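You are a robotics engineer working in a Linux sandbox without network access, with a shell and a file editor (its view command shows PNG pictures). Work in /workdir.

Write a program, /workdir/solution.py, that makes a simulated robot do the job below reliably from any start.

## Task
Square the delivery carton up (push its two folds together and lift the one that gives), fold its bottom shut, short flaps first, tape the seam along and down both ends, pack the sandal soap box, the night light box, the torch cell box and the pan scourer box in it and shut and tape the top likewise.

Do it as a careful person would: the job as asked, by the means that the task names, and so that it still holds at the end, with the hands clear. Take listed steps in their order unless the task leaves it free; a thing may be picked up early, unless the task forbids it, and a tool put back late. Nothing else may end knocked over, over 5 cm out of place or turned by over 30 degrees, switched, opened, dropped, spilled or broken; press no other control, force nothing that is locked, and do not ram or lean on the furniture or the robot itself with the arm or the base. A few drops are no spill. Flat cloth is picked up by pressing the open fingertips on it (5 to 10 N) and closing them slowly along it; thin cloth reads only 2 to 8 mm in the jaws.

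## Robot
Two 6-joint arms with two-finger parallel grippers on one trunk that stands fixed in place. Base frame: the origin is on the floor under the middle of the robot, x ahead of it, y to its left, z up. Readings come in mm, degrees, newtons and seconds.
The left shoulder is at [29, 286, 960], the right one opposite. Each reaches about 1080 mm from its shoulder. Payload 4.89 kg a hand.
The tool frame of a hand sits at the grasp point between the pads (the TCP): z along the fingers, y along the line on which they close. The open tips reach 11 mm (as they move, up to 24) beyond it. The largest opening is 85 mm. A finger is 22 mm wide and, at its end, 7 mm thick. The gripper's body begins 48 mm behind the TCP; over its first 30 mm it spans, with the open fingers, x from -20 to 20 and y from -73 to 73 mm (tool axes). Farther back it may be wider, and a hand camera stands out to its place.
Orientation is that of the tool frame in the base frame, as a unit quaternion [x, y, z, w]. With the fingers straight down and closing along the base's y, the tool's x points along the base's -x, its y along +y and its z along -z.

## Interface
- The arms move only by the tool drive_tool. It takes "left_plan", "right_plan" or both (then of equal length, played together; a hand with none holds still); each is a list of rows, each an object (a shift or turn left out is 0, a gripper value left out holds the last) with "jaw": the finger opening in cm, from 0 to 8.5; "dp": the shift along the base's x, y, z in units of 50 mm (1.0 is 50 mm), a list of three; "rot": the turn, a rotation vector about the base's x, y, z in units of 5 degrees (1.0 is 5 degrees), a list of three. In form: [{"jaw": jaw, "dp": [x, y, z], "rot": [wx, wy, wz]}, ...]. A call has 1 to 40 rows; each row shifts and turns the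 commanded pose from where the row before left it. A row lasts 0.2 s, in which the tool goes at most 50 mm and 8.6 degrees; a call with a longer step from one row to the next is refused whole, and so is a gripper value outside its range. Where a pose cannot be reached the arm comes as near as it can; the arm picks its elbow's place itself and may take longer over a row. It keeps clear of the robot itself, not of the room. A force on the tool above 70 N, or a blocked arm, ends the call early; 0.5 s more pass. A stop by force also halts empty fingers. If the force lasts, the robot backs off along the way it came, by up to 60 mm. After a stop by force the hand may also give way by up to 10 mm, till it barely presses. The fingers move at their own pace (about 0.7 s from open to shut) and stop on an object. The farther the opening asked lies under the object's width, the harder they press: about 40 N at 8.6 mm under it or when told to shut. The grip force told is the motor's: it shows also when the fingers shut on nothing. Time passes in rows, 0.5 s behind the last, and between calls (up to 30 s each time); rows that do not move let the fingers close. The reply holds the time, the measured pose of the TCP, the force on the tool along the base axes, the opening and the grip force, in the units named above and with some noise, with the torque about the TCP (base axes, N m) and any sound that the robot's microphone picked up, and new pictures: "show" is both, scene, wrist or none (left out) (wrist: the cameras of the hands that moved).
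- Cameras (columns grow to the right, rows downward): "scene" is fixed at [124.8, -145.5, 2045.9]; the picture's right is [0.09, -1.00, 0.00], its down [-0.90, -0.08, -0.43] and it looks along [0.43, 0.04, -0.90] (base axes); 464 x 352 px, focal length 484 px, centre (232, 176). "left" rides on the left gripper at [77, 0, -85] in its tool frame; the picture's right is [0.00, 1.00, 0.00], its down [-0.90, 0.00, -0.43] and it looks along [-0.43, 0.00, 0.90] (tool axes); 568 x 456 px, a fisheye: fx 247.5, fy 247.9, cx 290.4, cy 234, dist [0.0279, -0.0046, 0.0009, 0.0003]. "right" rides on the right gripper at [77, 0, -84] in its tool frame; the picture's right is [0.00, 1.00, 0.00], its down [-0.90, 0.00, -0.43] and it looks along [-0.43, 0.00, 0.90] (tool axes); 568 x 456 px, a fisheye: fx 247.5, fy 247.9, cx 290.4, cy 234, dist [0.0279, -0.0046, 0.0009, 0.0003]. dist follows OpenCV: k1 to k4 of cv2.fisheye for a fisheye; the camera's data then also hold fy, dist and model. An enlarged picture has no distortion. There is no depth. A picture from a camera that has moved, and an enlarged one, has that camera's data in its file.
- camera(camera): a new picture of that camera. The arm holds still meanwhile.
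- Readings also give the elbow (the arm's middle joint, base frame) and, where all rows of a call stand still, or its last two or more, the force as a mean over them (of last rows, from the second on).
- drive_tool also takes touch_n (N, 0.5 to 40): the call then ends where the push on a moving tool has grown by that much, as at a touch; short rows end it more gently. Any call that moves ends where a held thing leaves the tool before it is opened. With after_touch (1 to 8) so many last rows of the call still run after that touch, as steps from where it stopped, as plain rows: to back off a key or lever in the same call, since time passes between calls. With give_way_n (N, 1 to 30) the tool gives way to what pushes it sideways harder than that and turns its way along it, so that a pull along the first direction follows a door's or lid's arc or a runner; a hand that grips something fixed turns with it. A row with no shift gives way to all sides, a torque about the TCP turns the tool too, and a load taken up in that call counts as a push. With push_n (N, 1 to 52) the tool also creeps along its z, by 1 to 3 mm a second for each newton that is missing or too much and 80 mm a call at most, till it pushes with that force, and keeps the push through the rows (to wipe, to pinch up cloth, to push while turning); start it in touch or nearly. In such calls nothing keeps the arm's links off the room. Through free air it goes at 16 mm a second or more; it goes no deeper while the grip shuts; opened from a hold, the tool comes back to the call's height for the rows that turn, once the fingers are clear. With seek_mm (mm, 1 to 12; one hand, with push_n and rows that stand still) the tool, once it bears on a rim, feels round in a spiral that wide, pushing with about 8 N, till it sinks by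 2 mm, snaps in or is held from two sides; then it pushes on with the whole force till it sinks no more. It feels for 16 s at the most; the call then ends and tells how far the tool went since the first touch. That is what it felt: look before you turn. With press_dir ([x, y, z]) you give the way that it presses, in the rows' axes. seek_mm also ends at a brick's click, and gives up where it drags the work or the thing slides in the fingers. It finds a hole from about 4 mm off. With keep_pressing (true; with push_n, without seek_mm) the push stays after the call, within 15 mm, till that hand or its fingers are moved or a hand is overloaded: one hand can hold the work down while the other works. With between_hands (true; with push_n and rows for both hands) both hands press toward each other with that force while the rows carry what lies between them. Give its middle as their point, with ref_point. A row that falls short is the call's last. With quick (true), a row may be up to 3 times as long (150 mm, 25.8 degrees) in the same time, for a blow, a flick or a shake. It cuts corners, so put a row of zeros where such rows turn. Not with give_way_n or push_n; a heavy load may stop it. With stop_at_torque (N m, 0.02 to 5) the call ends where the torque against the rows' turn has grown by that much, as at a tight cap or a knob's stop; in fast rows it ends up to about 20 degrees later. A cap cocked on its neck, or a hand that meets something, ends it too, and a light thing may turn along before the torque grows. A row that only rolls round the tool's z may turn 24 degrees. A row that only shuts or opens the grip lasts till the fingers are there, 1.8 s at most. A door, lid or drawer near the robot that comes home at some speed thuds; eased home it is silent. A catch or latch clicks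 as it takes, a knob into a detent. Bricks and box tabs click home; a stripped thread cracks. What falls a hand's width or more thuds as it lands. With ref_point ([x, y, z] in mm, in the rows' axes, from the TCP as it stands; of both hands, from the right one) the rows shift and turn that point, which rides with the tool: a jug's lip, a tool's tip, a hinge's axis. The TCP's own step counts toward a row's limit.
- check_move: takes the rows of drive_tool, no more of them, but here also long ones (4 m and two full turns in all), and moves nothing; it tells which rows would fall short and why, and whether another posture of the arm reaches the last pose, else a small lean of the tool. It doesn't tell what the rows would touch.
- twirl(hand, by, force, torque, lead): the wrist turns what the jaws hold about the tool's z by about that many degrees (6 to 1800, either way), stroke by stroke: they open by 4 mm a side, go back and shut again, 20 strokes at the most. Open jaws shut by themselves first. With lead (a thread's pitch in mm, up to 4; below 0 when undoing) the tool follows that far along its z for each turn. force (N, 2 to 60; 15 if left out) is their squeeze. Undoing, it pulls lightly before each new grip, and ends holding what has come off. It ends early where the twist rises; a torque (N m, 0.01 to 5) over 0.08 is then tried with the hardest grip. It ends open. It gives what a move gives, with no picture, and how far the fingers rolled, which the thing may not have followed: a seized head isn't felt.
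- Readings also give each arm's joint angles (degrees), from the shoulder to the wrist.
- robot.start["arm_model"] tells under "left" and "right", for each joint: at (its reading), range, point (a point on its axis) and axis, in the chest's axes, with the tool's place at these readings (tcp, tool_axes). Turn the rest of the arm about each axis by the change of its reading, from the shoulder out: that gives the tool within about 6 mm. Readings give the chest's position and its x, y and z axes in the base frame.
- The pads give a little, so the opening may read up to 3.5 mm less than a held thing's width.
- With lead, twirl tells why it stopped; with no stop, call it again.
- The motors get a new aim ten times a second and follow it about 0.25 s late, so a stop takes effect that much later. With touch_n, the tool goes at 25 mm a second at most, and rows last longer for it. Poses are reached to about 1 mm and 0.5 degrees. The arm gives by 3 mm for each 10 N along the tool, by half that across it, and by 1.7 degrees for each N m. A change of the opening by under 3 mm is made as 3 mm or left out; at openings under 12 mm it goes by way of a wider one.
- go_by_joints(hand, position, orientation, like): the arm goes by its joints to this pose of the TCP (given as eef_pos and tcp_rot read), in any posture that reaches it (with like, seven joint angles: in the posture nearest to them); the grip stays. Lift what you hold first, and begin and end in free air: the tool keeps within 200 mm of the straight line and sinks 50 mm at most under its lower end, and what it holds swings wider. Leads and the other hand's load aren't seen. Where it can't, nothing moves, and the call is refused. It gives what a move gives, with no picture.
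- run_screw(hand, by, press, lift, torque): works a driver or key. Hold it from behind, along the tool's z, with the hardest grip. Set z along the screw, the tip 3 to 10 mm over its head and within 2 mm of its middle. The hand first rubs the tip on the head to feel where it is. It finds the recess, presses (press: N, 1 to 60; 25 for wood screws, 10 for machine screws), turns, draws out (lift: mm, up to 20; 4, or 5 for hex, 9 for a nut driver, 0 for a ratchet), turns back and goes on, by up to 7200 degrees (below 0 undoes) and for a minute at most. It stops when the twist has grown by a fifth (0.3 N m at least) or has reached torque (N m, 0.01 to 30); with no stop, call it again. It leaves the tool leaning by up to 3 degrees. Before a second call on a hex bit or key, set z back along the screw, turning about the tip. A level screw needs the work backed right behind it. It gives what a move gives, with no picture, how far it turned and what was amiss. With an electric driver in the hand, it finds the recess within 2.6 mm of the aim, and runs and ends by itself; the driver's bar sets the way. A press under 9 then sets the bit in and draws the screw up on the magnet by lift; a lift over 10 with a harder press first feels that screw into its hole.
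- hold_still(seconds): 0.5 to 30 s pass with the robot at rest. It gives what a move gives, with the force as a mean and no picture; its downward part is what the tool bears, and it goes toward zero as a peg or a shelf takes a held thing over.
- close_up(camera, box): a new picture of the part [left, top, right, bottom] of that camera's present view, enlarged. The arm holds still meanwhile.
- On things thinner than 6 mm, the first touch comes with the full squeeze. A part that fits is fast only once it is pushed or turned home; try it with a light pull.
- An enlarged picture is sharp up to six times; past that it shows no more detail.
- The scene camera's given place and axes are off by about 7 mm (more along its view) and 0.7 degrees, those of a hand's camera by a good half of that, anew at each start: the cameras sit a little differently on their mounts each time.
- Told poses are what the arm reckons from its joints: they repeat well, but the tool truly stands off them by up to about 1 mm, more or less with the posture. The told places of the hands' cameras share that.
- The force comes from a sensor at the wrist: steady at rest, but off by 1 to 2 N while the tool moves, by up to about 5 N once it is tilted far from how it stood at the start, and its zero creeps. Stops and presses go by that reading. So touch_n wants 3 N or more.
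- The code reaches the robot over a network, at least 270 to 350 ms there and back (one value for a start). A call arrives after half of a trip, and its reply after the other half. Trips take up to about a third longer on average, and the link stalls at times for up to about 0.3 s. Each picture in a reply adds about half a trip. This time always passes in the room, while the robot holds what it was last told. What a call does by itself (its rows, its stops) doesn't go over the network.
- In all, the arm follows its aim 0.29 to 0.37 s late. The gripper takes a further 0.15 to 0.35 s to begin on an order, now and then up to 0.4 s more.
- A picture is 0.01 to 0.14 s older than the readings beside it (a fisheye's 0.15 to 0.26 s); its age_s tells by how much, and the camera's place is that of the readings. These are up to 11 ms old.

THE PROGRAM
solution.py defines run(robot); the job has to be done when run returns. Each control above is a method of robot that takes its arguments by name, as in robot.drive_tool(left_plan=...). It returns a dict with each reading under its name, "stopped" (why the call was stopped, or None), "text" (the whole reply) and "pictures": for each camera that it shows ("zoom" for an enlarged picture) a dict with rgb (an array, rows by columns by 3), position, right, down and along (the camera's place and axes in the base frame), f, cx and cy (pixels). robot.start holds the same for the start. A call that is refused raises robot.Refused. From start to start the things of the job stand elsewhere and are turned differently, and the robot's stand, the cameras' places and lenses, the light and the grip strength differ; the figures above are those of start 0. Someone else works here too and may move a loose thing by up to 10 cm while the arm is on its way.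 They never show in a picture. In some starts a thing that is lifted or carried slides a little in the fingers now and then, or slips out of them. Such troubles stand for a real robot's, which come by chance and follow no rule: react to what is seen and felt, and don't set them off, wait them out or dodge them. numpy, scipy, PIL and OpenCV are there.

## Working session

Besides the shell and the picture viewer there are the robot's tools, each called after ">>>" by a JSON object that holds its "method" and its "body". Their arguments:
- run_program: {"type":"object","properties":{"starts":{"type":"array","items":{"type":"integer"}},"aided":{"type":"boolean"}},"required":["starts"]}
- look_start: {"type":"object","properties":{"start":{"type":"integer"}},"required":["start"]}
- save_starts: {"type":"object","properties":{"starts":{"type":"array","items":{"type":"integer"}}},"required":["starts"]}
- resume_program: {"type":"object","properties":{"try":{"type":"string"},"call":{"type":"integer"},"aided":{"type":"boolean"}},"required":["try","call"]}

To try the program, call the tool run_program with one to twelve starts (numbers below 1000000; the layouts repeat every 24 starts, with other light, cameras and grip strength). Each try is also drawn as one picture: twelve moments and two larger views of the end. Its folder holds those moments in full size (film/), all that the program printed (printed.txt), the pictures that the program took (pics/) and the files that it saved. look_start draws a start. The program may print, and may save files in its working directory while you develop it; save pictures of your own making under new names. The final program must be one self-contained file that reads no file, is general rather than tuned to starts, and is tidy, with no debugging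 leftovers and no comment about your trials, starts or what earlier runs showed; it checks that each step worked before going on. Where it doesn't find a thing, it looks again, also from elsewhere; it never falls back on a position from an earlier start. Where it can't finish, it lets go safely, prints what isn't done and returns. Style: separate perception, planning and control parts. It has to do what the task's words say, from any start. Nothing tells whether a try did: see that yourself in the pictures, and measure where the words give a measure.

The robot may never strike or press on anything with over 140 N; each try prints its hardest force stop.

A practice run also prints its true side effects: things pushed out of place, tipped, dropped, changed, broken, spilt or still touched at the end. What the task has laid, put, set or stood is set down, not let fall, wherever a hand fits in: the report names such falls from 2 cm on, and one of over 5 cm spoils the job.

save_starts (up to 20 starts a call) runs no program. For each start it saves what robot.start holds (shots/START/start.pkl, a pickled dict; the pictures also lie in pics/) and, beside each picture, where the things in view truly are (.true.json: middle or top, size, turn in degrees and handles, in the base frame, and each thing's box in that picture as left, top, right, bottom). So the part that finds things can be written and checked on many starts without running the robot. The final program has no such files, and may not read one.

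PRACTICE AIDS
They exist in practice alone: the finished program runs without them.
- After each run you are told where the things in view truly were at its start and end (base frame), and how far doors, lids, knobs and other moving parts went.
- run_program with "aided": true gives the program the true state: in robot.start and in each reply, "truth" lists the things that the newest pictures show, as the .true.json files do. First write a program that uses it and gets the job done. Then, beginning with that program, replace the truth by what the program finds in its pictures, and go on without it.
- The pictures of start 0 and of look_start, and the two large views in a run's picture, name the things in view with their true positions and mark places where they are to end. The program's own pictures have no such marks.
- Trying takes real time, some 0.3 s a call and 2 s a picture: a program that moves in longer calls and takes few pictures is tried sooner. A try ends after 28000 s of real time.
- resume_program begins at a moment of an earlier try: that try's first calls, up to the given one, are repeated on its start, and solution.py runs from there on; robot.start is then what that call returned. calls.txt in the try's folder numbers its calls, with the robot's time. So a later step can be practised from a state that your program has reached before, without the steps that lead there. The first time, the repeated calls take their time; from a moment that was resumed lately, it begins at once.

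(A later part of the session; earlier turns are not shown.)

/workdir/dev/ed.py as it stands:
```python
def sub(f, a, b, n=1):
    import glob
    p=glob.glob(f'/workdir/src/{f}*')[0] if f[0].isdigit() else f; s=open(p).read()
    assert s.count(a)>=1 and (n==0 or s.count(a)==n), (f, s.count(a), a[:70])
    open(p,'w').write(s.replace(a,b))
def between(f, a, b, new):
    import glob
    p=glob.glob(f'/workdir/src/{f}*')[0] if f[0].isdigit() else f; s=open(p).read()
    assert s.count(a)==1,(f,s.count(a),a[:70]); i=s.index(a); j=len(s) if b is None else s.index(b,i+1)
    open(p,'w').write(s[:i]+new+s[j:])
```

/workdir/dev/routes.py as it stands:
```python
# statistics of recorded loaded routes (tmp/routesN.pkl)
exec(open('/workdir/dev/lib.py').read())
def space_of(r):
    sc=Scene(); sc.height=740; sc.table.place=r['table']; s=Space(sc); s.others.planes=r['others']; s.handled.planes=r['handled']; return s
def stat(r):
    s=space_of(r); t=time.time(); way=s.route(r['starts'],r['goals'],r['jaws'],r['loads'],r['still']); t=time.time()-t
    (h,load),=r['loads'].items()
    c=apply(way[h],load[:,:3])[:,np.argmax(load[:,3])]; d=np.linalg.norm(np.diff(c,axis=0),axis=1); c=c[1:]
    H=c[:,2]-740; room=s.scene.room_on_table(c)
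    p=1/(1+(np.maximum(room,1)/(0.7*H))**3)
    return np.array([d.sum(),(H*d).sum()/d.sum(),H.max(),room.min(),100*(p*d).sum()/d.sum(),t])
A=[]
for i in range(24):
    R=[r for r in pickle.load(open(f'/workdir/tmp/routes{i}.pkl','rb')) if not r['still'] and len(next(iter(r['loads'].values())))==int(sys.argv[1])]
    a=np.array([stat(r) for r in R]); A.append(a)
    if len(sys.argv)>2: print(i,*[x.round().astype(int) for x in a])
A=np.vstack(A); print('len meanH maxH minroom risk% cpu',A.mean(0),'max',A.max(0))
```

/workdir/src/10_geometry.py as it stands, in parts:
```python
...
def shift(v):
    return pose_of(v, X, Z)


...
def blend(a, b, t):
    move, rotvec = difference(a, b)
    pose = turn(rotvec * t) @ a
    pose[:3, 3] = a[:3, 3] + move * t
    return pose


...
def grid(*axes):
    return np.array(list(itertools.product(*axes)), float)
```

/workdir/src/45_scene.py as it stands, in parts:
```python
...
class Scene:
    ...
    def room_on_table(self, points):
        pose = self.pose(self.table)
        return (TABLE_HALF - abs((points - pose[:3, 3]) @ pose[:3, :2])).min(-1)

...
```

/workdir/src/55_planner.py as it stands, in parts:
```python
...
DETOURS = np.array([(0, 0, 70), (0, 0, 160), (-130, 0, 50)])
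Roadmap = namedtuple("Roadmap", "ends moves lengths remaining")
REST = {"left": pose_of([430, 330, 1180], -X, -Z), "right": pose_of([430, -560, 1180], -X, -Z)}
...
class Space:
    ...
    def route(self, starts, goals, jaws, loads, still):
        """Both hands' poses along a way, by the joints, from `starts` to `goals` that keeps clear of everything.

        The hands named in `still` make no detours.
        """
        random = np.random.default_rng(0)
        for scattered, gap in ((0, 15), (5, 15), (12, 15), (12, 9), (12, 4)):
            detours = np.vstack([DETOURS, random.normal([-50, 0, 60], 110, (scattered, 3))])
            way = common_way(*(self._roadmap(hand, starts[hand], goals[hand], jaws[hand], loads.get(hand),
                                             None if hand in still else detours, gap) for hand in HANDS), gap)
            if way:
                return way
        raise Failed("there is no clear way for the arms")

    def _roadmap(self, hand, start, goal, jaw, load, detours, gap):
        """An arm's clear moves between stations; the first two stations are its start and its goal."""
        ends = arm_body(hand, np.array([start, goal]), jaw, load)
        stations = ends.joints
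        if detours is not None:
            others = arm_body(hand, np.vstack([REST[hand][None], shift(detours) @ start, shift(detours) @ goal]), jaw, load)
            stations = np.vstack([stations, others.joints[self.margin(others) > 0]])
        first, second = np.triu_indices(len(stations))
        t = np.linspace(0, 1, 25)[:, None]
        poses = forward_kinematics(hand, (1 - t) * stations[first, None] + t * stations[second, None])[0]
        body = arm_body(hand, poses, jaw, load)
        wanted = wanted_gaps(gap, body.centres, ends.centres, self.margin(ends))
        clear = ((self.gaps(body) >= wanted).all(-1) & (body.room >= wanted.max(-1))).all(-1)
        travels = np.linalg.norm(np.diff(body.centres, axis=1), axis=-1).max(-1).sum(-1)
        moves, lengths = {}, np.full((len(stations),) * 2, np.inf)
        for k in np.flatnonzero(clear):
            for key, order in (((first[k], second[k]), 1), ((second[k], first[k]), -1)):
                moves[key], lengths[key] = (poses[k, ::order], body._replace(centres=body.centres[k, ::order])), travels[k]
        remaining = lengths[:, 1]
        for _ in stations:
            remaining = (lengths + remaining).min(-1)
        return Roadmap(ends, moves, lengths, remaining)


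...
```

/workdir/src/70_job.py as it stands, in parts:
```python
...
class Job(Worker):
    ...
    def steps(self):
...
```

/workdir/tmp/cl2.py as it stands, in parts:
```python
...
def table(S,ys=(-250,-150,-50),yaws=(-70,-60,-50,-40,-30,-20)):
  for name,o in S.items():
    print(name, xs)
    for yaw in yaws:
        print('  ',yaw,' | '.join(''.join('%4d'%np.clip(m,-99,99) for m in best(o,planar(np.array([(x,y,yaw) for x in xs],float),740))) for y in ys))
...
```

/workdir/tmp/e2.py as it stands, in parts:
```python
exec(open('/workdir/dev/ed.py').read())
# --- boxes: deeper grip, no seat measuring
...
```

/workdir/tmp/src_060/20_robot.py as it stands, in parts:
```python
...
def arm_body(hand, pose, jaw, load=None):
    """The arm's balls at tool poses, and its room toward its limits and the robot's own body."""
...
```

```bash
cd /workdir && cp src/55_planner.py tmp/55_before_low.py && cat > tmp/e.py <<'E'
exec(open('/workdir/dev/ed.py').read())
sub('55','''            others = arm_body(hand, np.vstack([REST[hand][None], shift(detours) @ start, shift(detours) @ goal]), jaw, load)
''','''            poses = [REST[hand][None], shift(detours) @ start, shift(detours) @ goal]
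            if load is not None:
                poses += [shift(LOADED_DETOURS) @ blend(start, goal, t) for t in (0.15, 0.5, 0.85)]
            others = arm_body(hand, np.vstack(poses), jaw, load)
''')
sub('55','''        travels = np.linalg.norm(np.diff(body.centres, axis=1), axis=-1).max(-1).sum(-1)
''','''        steps = np.linalg.norm(np.diff(body.centres, axis=1), axis=-1).max(-1)
        if load is not None:
            steps *= 1 + 10 * self._peril(body.centres[:, 1:, -len(load):].mean(-2))
        travels = steps.sum(-1)
''')
sub('55','''    def _roadmap(self, hand''','''    def _peril(self, points):
        """Roughly, the chance that what falls from these points tumbles off the table."""
        tumble = 0.7 * np.maximum(points[..., 2] - self.scene.height, 1)
        return 1 / (1 + (np.maximum(self.scene.room_on_table(points), 0) / tumble) ** 3)

    def _roadmap(self, hand''')
sub('55','''Roadmap = namedtuple''','''LOADED_DETOURS = grid((0, 70, 140), [0], (-40, 20, 80))
Roadmap = namedtuple''')
E
python3 tmp/e.py; OMP_NUM_THREADS=1 python3 dev/routes.py 6 v;  OMP_NUM_THREADS=1 python3 dev/routes.py 3
```

```text
0 [469 230 312 180  22   1] [976 255 427  62  32   1] [462 179 238 214   9   1] [1023  229  284   96   20    1]
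1 [440 204 312 233  14   1] [802 265 354  74  31   1] [386 159 238 222   8   1] [798 258 350 116  25   1]
2 [339 207 312 258  12   1] [736 314 409  96  44   0] [335 186 241 260   8   0] [667 257 346  79  37   0]
3 [406 202 312 278  11   1] [916 320 377  76  54   0] [415 226 303 283  13   0] [735 264 348  35  39   0]
4 [415 232 312 192  19   1] [888 265 357  20  32   1] [330 170 238 266   6   1] [757 210 273  75  22   1]
5 [419 218 312 241  14   1] [611 258 342  22  44   1] [341 190 243 271   8   1] [675 201 271  19  29   1]
6 [336 213 312 289  10   1] [772 259 343 106  28   1] [342 165 238 288   5   1] [816 232 314 113  21   1]
7 [386 209 312 246  14   1] [845 280 427  70  39   1] [397 192 243 227  12   1] [806 259 349 100  27   1]
8 [392 205 312 265  11   1] [819 265 357  42  38   1] [329 167 238 252   7   0] [786 246 311  80  30   0]
9 [442 232 312  82  41   1] [773 227 357  69  26   1] [395 183 238 180  14   1] [860 206 284  99  28   1]
10 [445 213 312 228  17   1] [1015  248  356  151   24    0] [397 192 243 207  15   1] [761 231 349 132  23   1]
11 [348 216 312 268  11   1] [919 252 358  49  31   1] [331 169 238 264   6   1] [760 212 273  55  24   1]
12 [435 205 312 276  10   1] [986 251 357  15  34   1] [385 164 238 276   5   2] [795 209 273  41  26   1]
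13 [522 202 312 238  14   1] [837 278 427 110  35   0] [382 239 304 267  16   1] [705 262 349 166  21   0]
14 [385 206 312 267  10   1] [812 282 411  65  36   1] [356 162 238 266   5   1] [764 231 272  69  26   1]
15 [426 200 312 289   9   1] [900 321 377  22  59   0] [387 238 304 265  17   0] [730 261 350 157  22   1]
16 [394 210 312 164  24   0] [835 274 361  44  41   0] [369 167 238 151  16   0] [679 215 279  40  33   1]
17 [436 251 313 176  29   2] [879 324 517 187  43   1] [356 193 243 199  16   1] [688 245 354 186  28   1]
18 [432 226 312 199  17   2] [899 268 345  26  34   1] [363 166 238 275   5   1] [788 210 273  72  22   1]
19 [367 216 312 170  26   1] [927 301 407 -30  57   1] [338 171 238 188  13   0] [921 245 334 -12  47   2]
20 [482 283 366 189  34   2] [701 283 427 129  37   1] [390 157 238 280   5   1] [791 242 308  64  28   1]
21 [491 204 312 216  10   1] [794 280 427 -13  49   1] [411 156 238 250   5   1] [808 214 281  28  30   1]
22 [437 224 312 263  13   1] [806 270 357  44  38   1] [423 175 238 263   7   1] [851 238 288  44  32   1]
23 [407 221 312 261  15   1] [722 257 343  33  36   1] [358 160 238 263   5   1] [723 226 272  39  29   1]
len meanH maxH minroom risk% cpu [603.  226.5 313.3 153.2  23.2   0.8] max [1023.4  324.2  517.1  288.9   59.2    2.5]
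len meanH maxH minroom risk% cpu [482.  201.7 262.  153.   20.5   0.7] max [813.  232.6 287.7 262.   50.6   1.8]
```

```bash
cd /workdir && diff tmp/55_before_low.py src/55_planner.py; cat > tmp/e.py <<'E'
exec(open('/workdir/dev/ed.py').read())
sub('55','''in ((0, 15), (5, 15),''','''in ((0, 25 if loads else 15), (5, 15),''')
sub('55','''        The hands named in `still` make no detours.
''','''        The hands named in `still` make no detours. Loads are kept low and well within the table's edges.
''')
E
python3 tmp/e.py
OMP_NUM_THREADS=1 python3 dev/routes.py 6 &  OMP_NUM_THREADS=1 python3 dev/routes.py 3; wait; sed -n 260,330p src/70_job.py; sed -n 365,437p src/70_job.py
```

```text
5a6
> LOADED_DETOURS = grid((0, 70, 140), [0], (-40, 20, 80))
149a151,155
>     def _peril(self, points):
>         """Roughly, the chance that what falls from these points tumbles off the table."""
>         tumble = 0.7 * np.maximum(points[..., 2] - self.scene.height, 1)
>         return 1 / (1 + (np.maximum(self.scene.room_on_table(points), 0) / tumble) ** 3)
> 
155c161,164
<             others = arm_body(hand, np.vstack([REST[hand][None], shift(detours) @ start, shift(detours) @ goal]), jaw, load)
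---
>             poses = [REST[hand][None], shift(detours) @ start, shift(detours) @ goal]
>             if load is not None:
>                 poses += [shift(LOADED_DETOURS) @ blend(start, goal, t) for t in (0.15, 0.5, 0.85)]
>             others = arm_body(hand, np.vstack(poses), jaw, load)
163c172,175
<         travels = np.linalg.norm(np.diff(body.centres, axis=1), axis=-1).max(-1).sum(-1)
---
>         steps = np.linalg.norm(np.diff(body.centres, axis=1), axis=-1).max(-1)
>         if load is not None:
>             steps *= 1 + 10 * self._peril(body.centres[:, 1:, -len(load):].mean(-2))
>         travels = steps.sum(-1)
len meanH maxH minroom risk% cpu [536.9 217.3 287.3 142.2  26.5   0.9] max [1274.8  335.9  439.8  262.    89.2    2.7]
len meanH maxH minroom risk% cpu [628.8 239.7 326.4 147.7  26.2   1.1] max [1143.5  329.3  517.1  290.5   59.2    2.8]
            places = places_near(carton.place, 180, 20, np.arange(-130, -29, 10), FLAT_MIDDLE)
            try:
                place = self.find_place(carton, places, carton.solids(), wishes, 10, options, room(wishes[-1]) + 5)
            except NoPlace:
                if room(squaring_step) > 0 or gun_aside:
                    return
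                self.park_gun(100)
                gun_aside = True
                continue
            plan = self.approach(carton, lambda: options(scene.way_to(carton, place)))
            unloaded = {hand: arms.force(hand) for hand in HANDS}
            arms.move({hand: poses[:1] for hand, poses in plan.phases["press"].items()})
            arms.move(plan.phases["press"], 3, settle=2)
            sunk = {hand: arms.press_down(hand, 7, unloaded[hand]) for hand in HANDS}
            arms.move({hand: shift(-sunk[hand] * Z) @ poses for hand, poses in plan.phases["drag"].items()}, 7)
            arms.move(plan.phases["leave"])
            carton.place = place
            self.inspect(carton)
        raise Failed("the flat carton does not slide")

    def square_up(self):
        arms, carton = self.arms, self.scene.carton
        if len(carton.form):
            self.inspect(carton)
        angle = carton.form[0] if len(carton.form) else FLAT
        if angle < STILL_FLAT:
            self.make_room()
        plan = self.approach(carton, lambda: squaring_options(angle))
        if arms.move(plan.phases["ready"], 12, touch=15):
            raise Failed("a hand met something beside the carton")
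        carton.become([("card", tube_shape)], [90], [20], others=[[FLAT], [30], [60]])
        unloaded = arms.force("right")
        arms.move(plan.phases["squeeze"], 4)
        if arms.move(plan.phases["lift"], 6, touch=30):
            raise Failed("neither fold gives")
        if (arms.force("right") - unloaded)[2] < 1.5:
            arms.move({hand: poses[::-1] for hand, poses in plan.phases["lift"].items()}, 10)
            raise Failed("the fingers do not hold the lifted fold down")
        arms.move(plan.phases["let go"], 15)
        arms.move(plan.phases["bend"], 7)
        arms.wait(20)
        arms.move(plan.phases["leave"], 12)
        corner = np.linalg.inv(self.scene.pose(carton)) @ plan.phases["lift"]["left"][-1] @ [-11, 0, tip_length(60), 1]
        carton.place = carton.place + (corner[0] + 117) * heading(carton.place[2])
        self.inspect(carton)
        if not 85 < carton.form[0] < 99:
            raise Failed("the carton does not stay square")

    # ---- turning the carton ----
    def bring(self, steps, later=()):
        """Move the carton, if need be, to where these steps can be done, and if possible the later ones too."""
        carton = self.scene.carton
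        room = self.space(carton).room_for(steps, self.scene.pose(carton))
        if room < self.wanted_room:
            with contextlib.suppress(NoPlace):
                self.carry(0, self.middle, carton.solids(), [[*later, *steps], steps][not later:], room + 5)
                self.inspect(carton)

    def turn_carton(self, turns, middle, solids, wishes):
        """Give the carton a quarter turn that leaves its walls' middle at the height `middle`, unless that is done."""
        if self.middle == middle:
            return
        with contextlib.suppress(NoPlace):  # a fallen gun that cannot be reached yet may be once the carton is turned
            self.fetch_gun()
        try:
            self.carry(turns, middle, solids, wishes)
        except NoPlace:
            self.bring(carrying_steps(self.middle, np.eye(4), middle, turns))
            self.carry(turns, middle, solids, wishes)

    def carry(self, turns, middle, solids, wishes, least=3, aside=0):
    def stand_up(self):
        folding, taping = folding_steps(RIM_ON_FLAPS), taping_steps(RIM_ON_FLAPS)
        self.turn_carton(1, ON_FLAPS, standing_shape(RIM_ON_FLAPS, 0, 0, 0, 0), [taping + folding, folding, []])
        self.expect_flaps(0, 0)

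    def lay_down(self):
        self.turn_carton(-1, LYING, lying_shape(1), [carrying_steps(LYING, np.eye(4), ON_BOTTOM, -1), []])
        self.scene.carton.become([("card", lying_shape(1))])
        self.inspect(self.scene.carton)

    def set_upright(self):
        if self.gun_home is not None:
            self.reserved["home"] = self.gun_home
        packing = [splaying_options(RIM_ON_BOTTOM)] + self.packing_steps(self.scene.boxes) + folding_steps(RIM_ON_BOTTOM)
        self.turn_carton(-1, ON_BOTTOM, standing_shape(RIM_ON_BOTTOM, 0, 0, -25, -25), [taping_steps(RIM_ON_BOTTOM) + packing, packing, []])
        self.bend = 0
        self.expect_flaps(0, 0)

    # ---- the flaps ----
    def assume_flaps(self, short, long):
        self.scene.carton.become([("card", functools.partial(standing_shape, self.rim))], [short, short, long, long], [4, 4, 8, 8])

    def expect_flaps(self, short, long):
        """Look at the standing carton, whose flaps should be near these angles. Returns the long flaps' angles."""
        self.assume_flaps(short, long)
        self.inspect(self.scene.carton)
        return self.scene.carton.form[2:]

    def splay_flaps(self):
        self.bring([splaying_options(self.rim)], self.packing_steps(self.scene.boxes))
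        plan = self.approach(self.scene.carton, lambda: splaying_options(self.rim))
        if self.arms.move(plan.phases["ready"], 15, touch=12) or self.arms.move(plan.phases["bend"], 6, touch=20):
            raise Failed("the long flaps do not give")
        self.arms.wait(4)
        self.arms.move(plan.phases["leave"], 20)
        if self.expect_flaps(0, -24).max() > -12:
            raise Failed("the long flaps have sprung back")

    def shut_flaps(self):
        arms, carton = self.arms, self.scene.carton
        self.bring(folding_steps(self.rim), taping_steps(self.rim))
        long = carton.form[2:].mean()
        plan = self.approach(carton, lambda: short_folding_options(self.rim, min(153 + 3 * self.bend, 160)))
        self.bend += 1
        if arms.move(plan.phases["ready"], 15, touch=12) or arms.move(plan.phases["fold"], 8, touch=25):
            raise Failed("the short flaps do not give")
        arms.move(plan.phases["bend"], 5, touch=16)
        arms.wait(min(12 * self.bend, 30))
        arms.move(plan.phases["leave"], 20)
        self.expect_flaps(90, long)

        plan = self.approach(carton, lambda: long_folding_options(self.rim))
        if arms.move(plan.phases["ready"], 15, touch=12) or arms.move(plan.phases["begin"], 8, touch=18):
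            arms.move({hand: poses[::-1] for hand, poses in plan.phases["ready"].items()}, 15)
            raise Failed("the short flaps are in the long ones' way")
        arms.move(plan.phases["fold"], 6, touch=25)
        arms.wait(8)
        arms.move(plan.phases["leave"], 20)
        if self.expect_flaps(90, 53).min() < 35:
            raise Failed("the long flaps have sprung back")

    # ---- the tape gun ----
    def grip_gun(self, options):
        arms, gun = self.arms, self.scene.gun
        plan = self.approach(gun, options)
        if arms.move(plan.phases["reach"], 12, touch=12):
            raise Failed("the fingers met something by the tape gun")
        arms.set_jaws(right=0)
        if not 15 < arms.width("right") < 26 + 12 * abs(sind(gun.roll)):
            arms.set_jaws(right=50)
            raise Failed("the fingers missed the tape gun's handle")
        self.take("right", gun, np.linalg.inv(self.scene.pose(gun)) @ arms.aim["right"])
        self.reserved.setdefault("rest", gun.place)
```

```bash
cd /workdir && sed -n 678,770p src/70_job.py; cat dev/mk.sh dev/build.sh
```

```text
        """Returns the hand that took it."""
        arms, goods = self.arms, box.goods
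        hand, = self.choose(self.scene.carton, placing_options(goods, self.picking_hands(box))).jaws
        plan = self.approach(box, lambda: picking_options(goods, hand))
        if arms.move(plan.phases["reach"], 10, touch=8):
            raise Failed(f"the fingers met something by the {box.name}")
        arms.set_jaws(**{hand: goods.size[1] - 5})
        if not arms.grips(hand):
            arms.set_jaws(**plan.jaws)
            raise Failed(f"the fingers missed the {box.name}")
        self.take(hand, box, box_grip(goods))
        arms.move(plan.phases["lift"], 15)
        return hand

    def place_box(self, box, hand):
        arms = self.arms
        plan = self.approach(self.scene.carton, lambda: placing_options(box.goods, [hand]))
        self.check_hold(hand)
        if arms.move(plan.phases["enter"], 12, touch=6):
            raise Failed(f"the {box.name} does not go in")
        arms.move(plan.phases["lower"], 3, touch=4)
        if arms.aim[hand][2, 3] - plan.phases["lower"][hand][-1, 2, 3] > 17 and not self.failures:
            raise Failed(f"the {box.name} does not go all the way down")
        box.place = None
        self.release(hand, plan.jaws[hand])
        arms.move(plan.phases["leave"], 20)

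    def push_box(self, box):
        plan = self.approach(self.scene.carton, lambda: pushing_options(box.goods))
        if not self.arms.move(plan.phases["enter"], 12, touch=6):
            self.arms.move(plan.phases["push"], 4, touch=8)
            self.arms.move(plan.phases["leave"], 20)
        elif self.failures < TRIES - 1:
            raise Failed(f"the {box.name} is not where it was put")
        else:
            self.arms.move(plan.phases["hover"], 20)

    # ---- when a step goes wrong ----
    def put_back(self):
        """Return what the hands hold to where it was taken from."""
        for hand, hold in list(self.held.items()):
            if hold.thing is self.scene.gun and hand == "right":
                self.put_gun()
            else:
                self.travel({hand: shift(120 * Z) @ self.scene.pose(hold.thing) @ hold.grip})
                self.set_down(hand)

    def set_down(self, hand):
        """Lower what a hand holds until it rests on something, and let go."""
        arms = self.arms
        arms.nudge(5, touch=5, **{hand: Z * (self.scene.height - arms.aim[hand][2, 3])})
        self.release(hand, min(arms.width(hand) + 18, 85))
        arms.nudge(20, **{hand: 100 * Z})

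    def attempt(self, name, step):
        """Do a step, beginning anew with empty hands where it goes wrong. Returns whether it is done."""
        self.failures = 0
        for tries in range(2 * TRIES):
            try:
                if tries:
                    self.note_fall()
                    self.back_off()
                    self.put_back()
                if self.fallen:
                    self.seek_fallen()
                step()
                return True
            except self.troubles as trouble:
                print(f"Could not {name}: {trouble}")
                self.failures += not isinstance(trouble, Slipped)
            if self.failures == TRIES:
                break
        return False

    def give_up(self):
        """Leave all things set down and the hands clear, as far as that can be done."""
        for step in (self.note_fall, self.back_off, self.put_back, lambda: [self.set_down(hand) for hand in list(self.held)],
                     self.return_gun, lambda: self.travel({})):
            with contextlib.suppress(*self.troubles):
                step()


def run(robot):
    job = Job(robot)
    steps = job.steps()
    for done, (name, step) in enumerate(steps):
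        if not job.attempt(name, step):
            job.give_up()
            print("Not done:", "; ".join(name for name, _ in steps[done:]))
            return
    print("The carton is packed and taped.")
#!/bin/bash
# mk.sh [-r TRY STEP] [-s STOP_AFTER] [extra tails]
cd /workdir; : > tmp/cfg.py
while [ $# -gt 0 ]; do case $1 in
 -r) python3 - "$2" "$3" >> tmp/cfg.py <<'PY'
import json,sys
S=json.load(open(f'/workdir/runs/{sys.argv[1]}/state.json'))[sys.argv[2]]; S['step']=int(sys.argv[2]); print('RESUME =',repr(S)); sys.stderr.write(f"resume call {S['call']}\n")
PY
 shift 3;;
 -s) echo "STOP_AFTER = $2" >> tmp/cfg.py; shift 2;;
 *) cat $1 >> tmp/cfg.py; shift;;
esac; done
dev/build.sh dev/tail.py tmp/cfg.py
#!/bin/bash
# build.sh [tail files...]  -> solution.py
cd /workdir; cat src/[0-9]*.py "$@" > solution.py; python3 -m py_compile solution.py && wc -l solution.py
```

```bash
cd /workdir && grep -h -c PRINT runs/060_*/log.txt | tr '\n' ' '; for d in runs/060_start{86,88,89,90,91,92,93,94,95}; do echo $d $(cat $d/printed.txt | cut -c1-120); done; dev/mk.sh && rm -rf tmp/src_061 && cp -r src tmp/src_061
```

```text
5 5 1 6 1 1 2 1 1 1 1 2 runs/060_start86 The carton is packed and taped.
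runs/060_start88 The carton is packed and taped.
runs/060_start89 The carton is packed and taped.
runs/060_start90 Could not pack the sandal soap box: what the left hand held has slipped out The carton is packed and taped.
runs/060_start91 The carton is packed and taped.
runs/060_start92 The carton is packed and taped.
runs/060_start93 The carton is packed and taped.
runs/060_start94 The carton is packed and taped.
runs/060_start95 Could not tape the top: what the right hand held has slipped out The carton is packed and taped.
2585 solution.py
```

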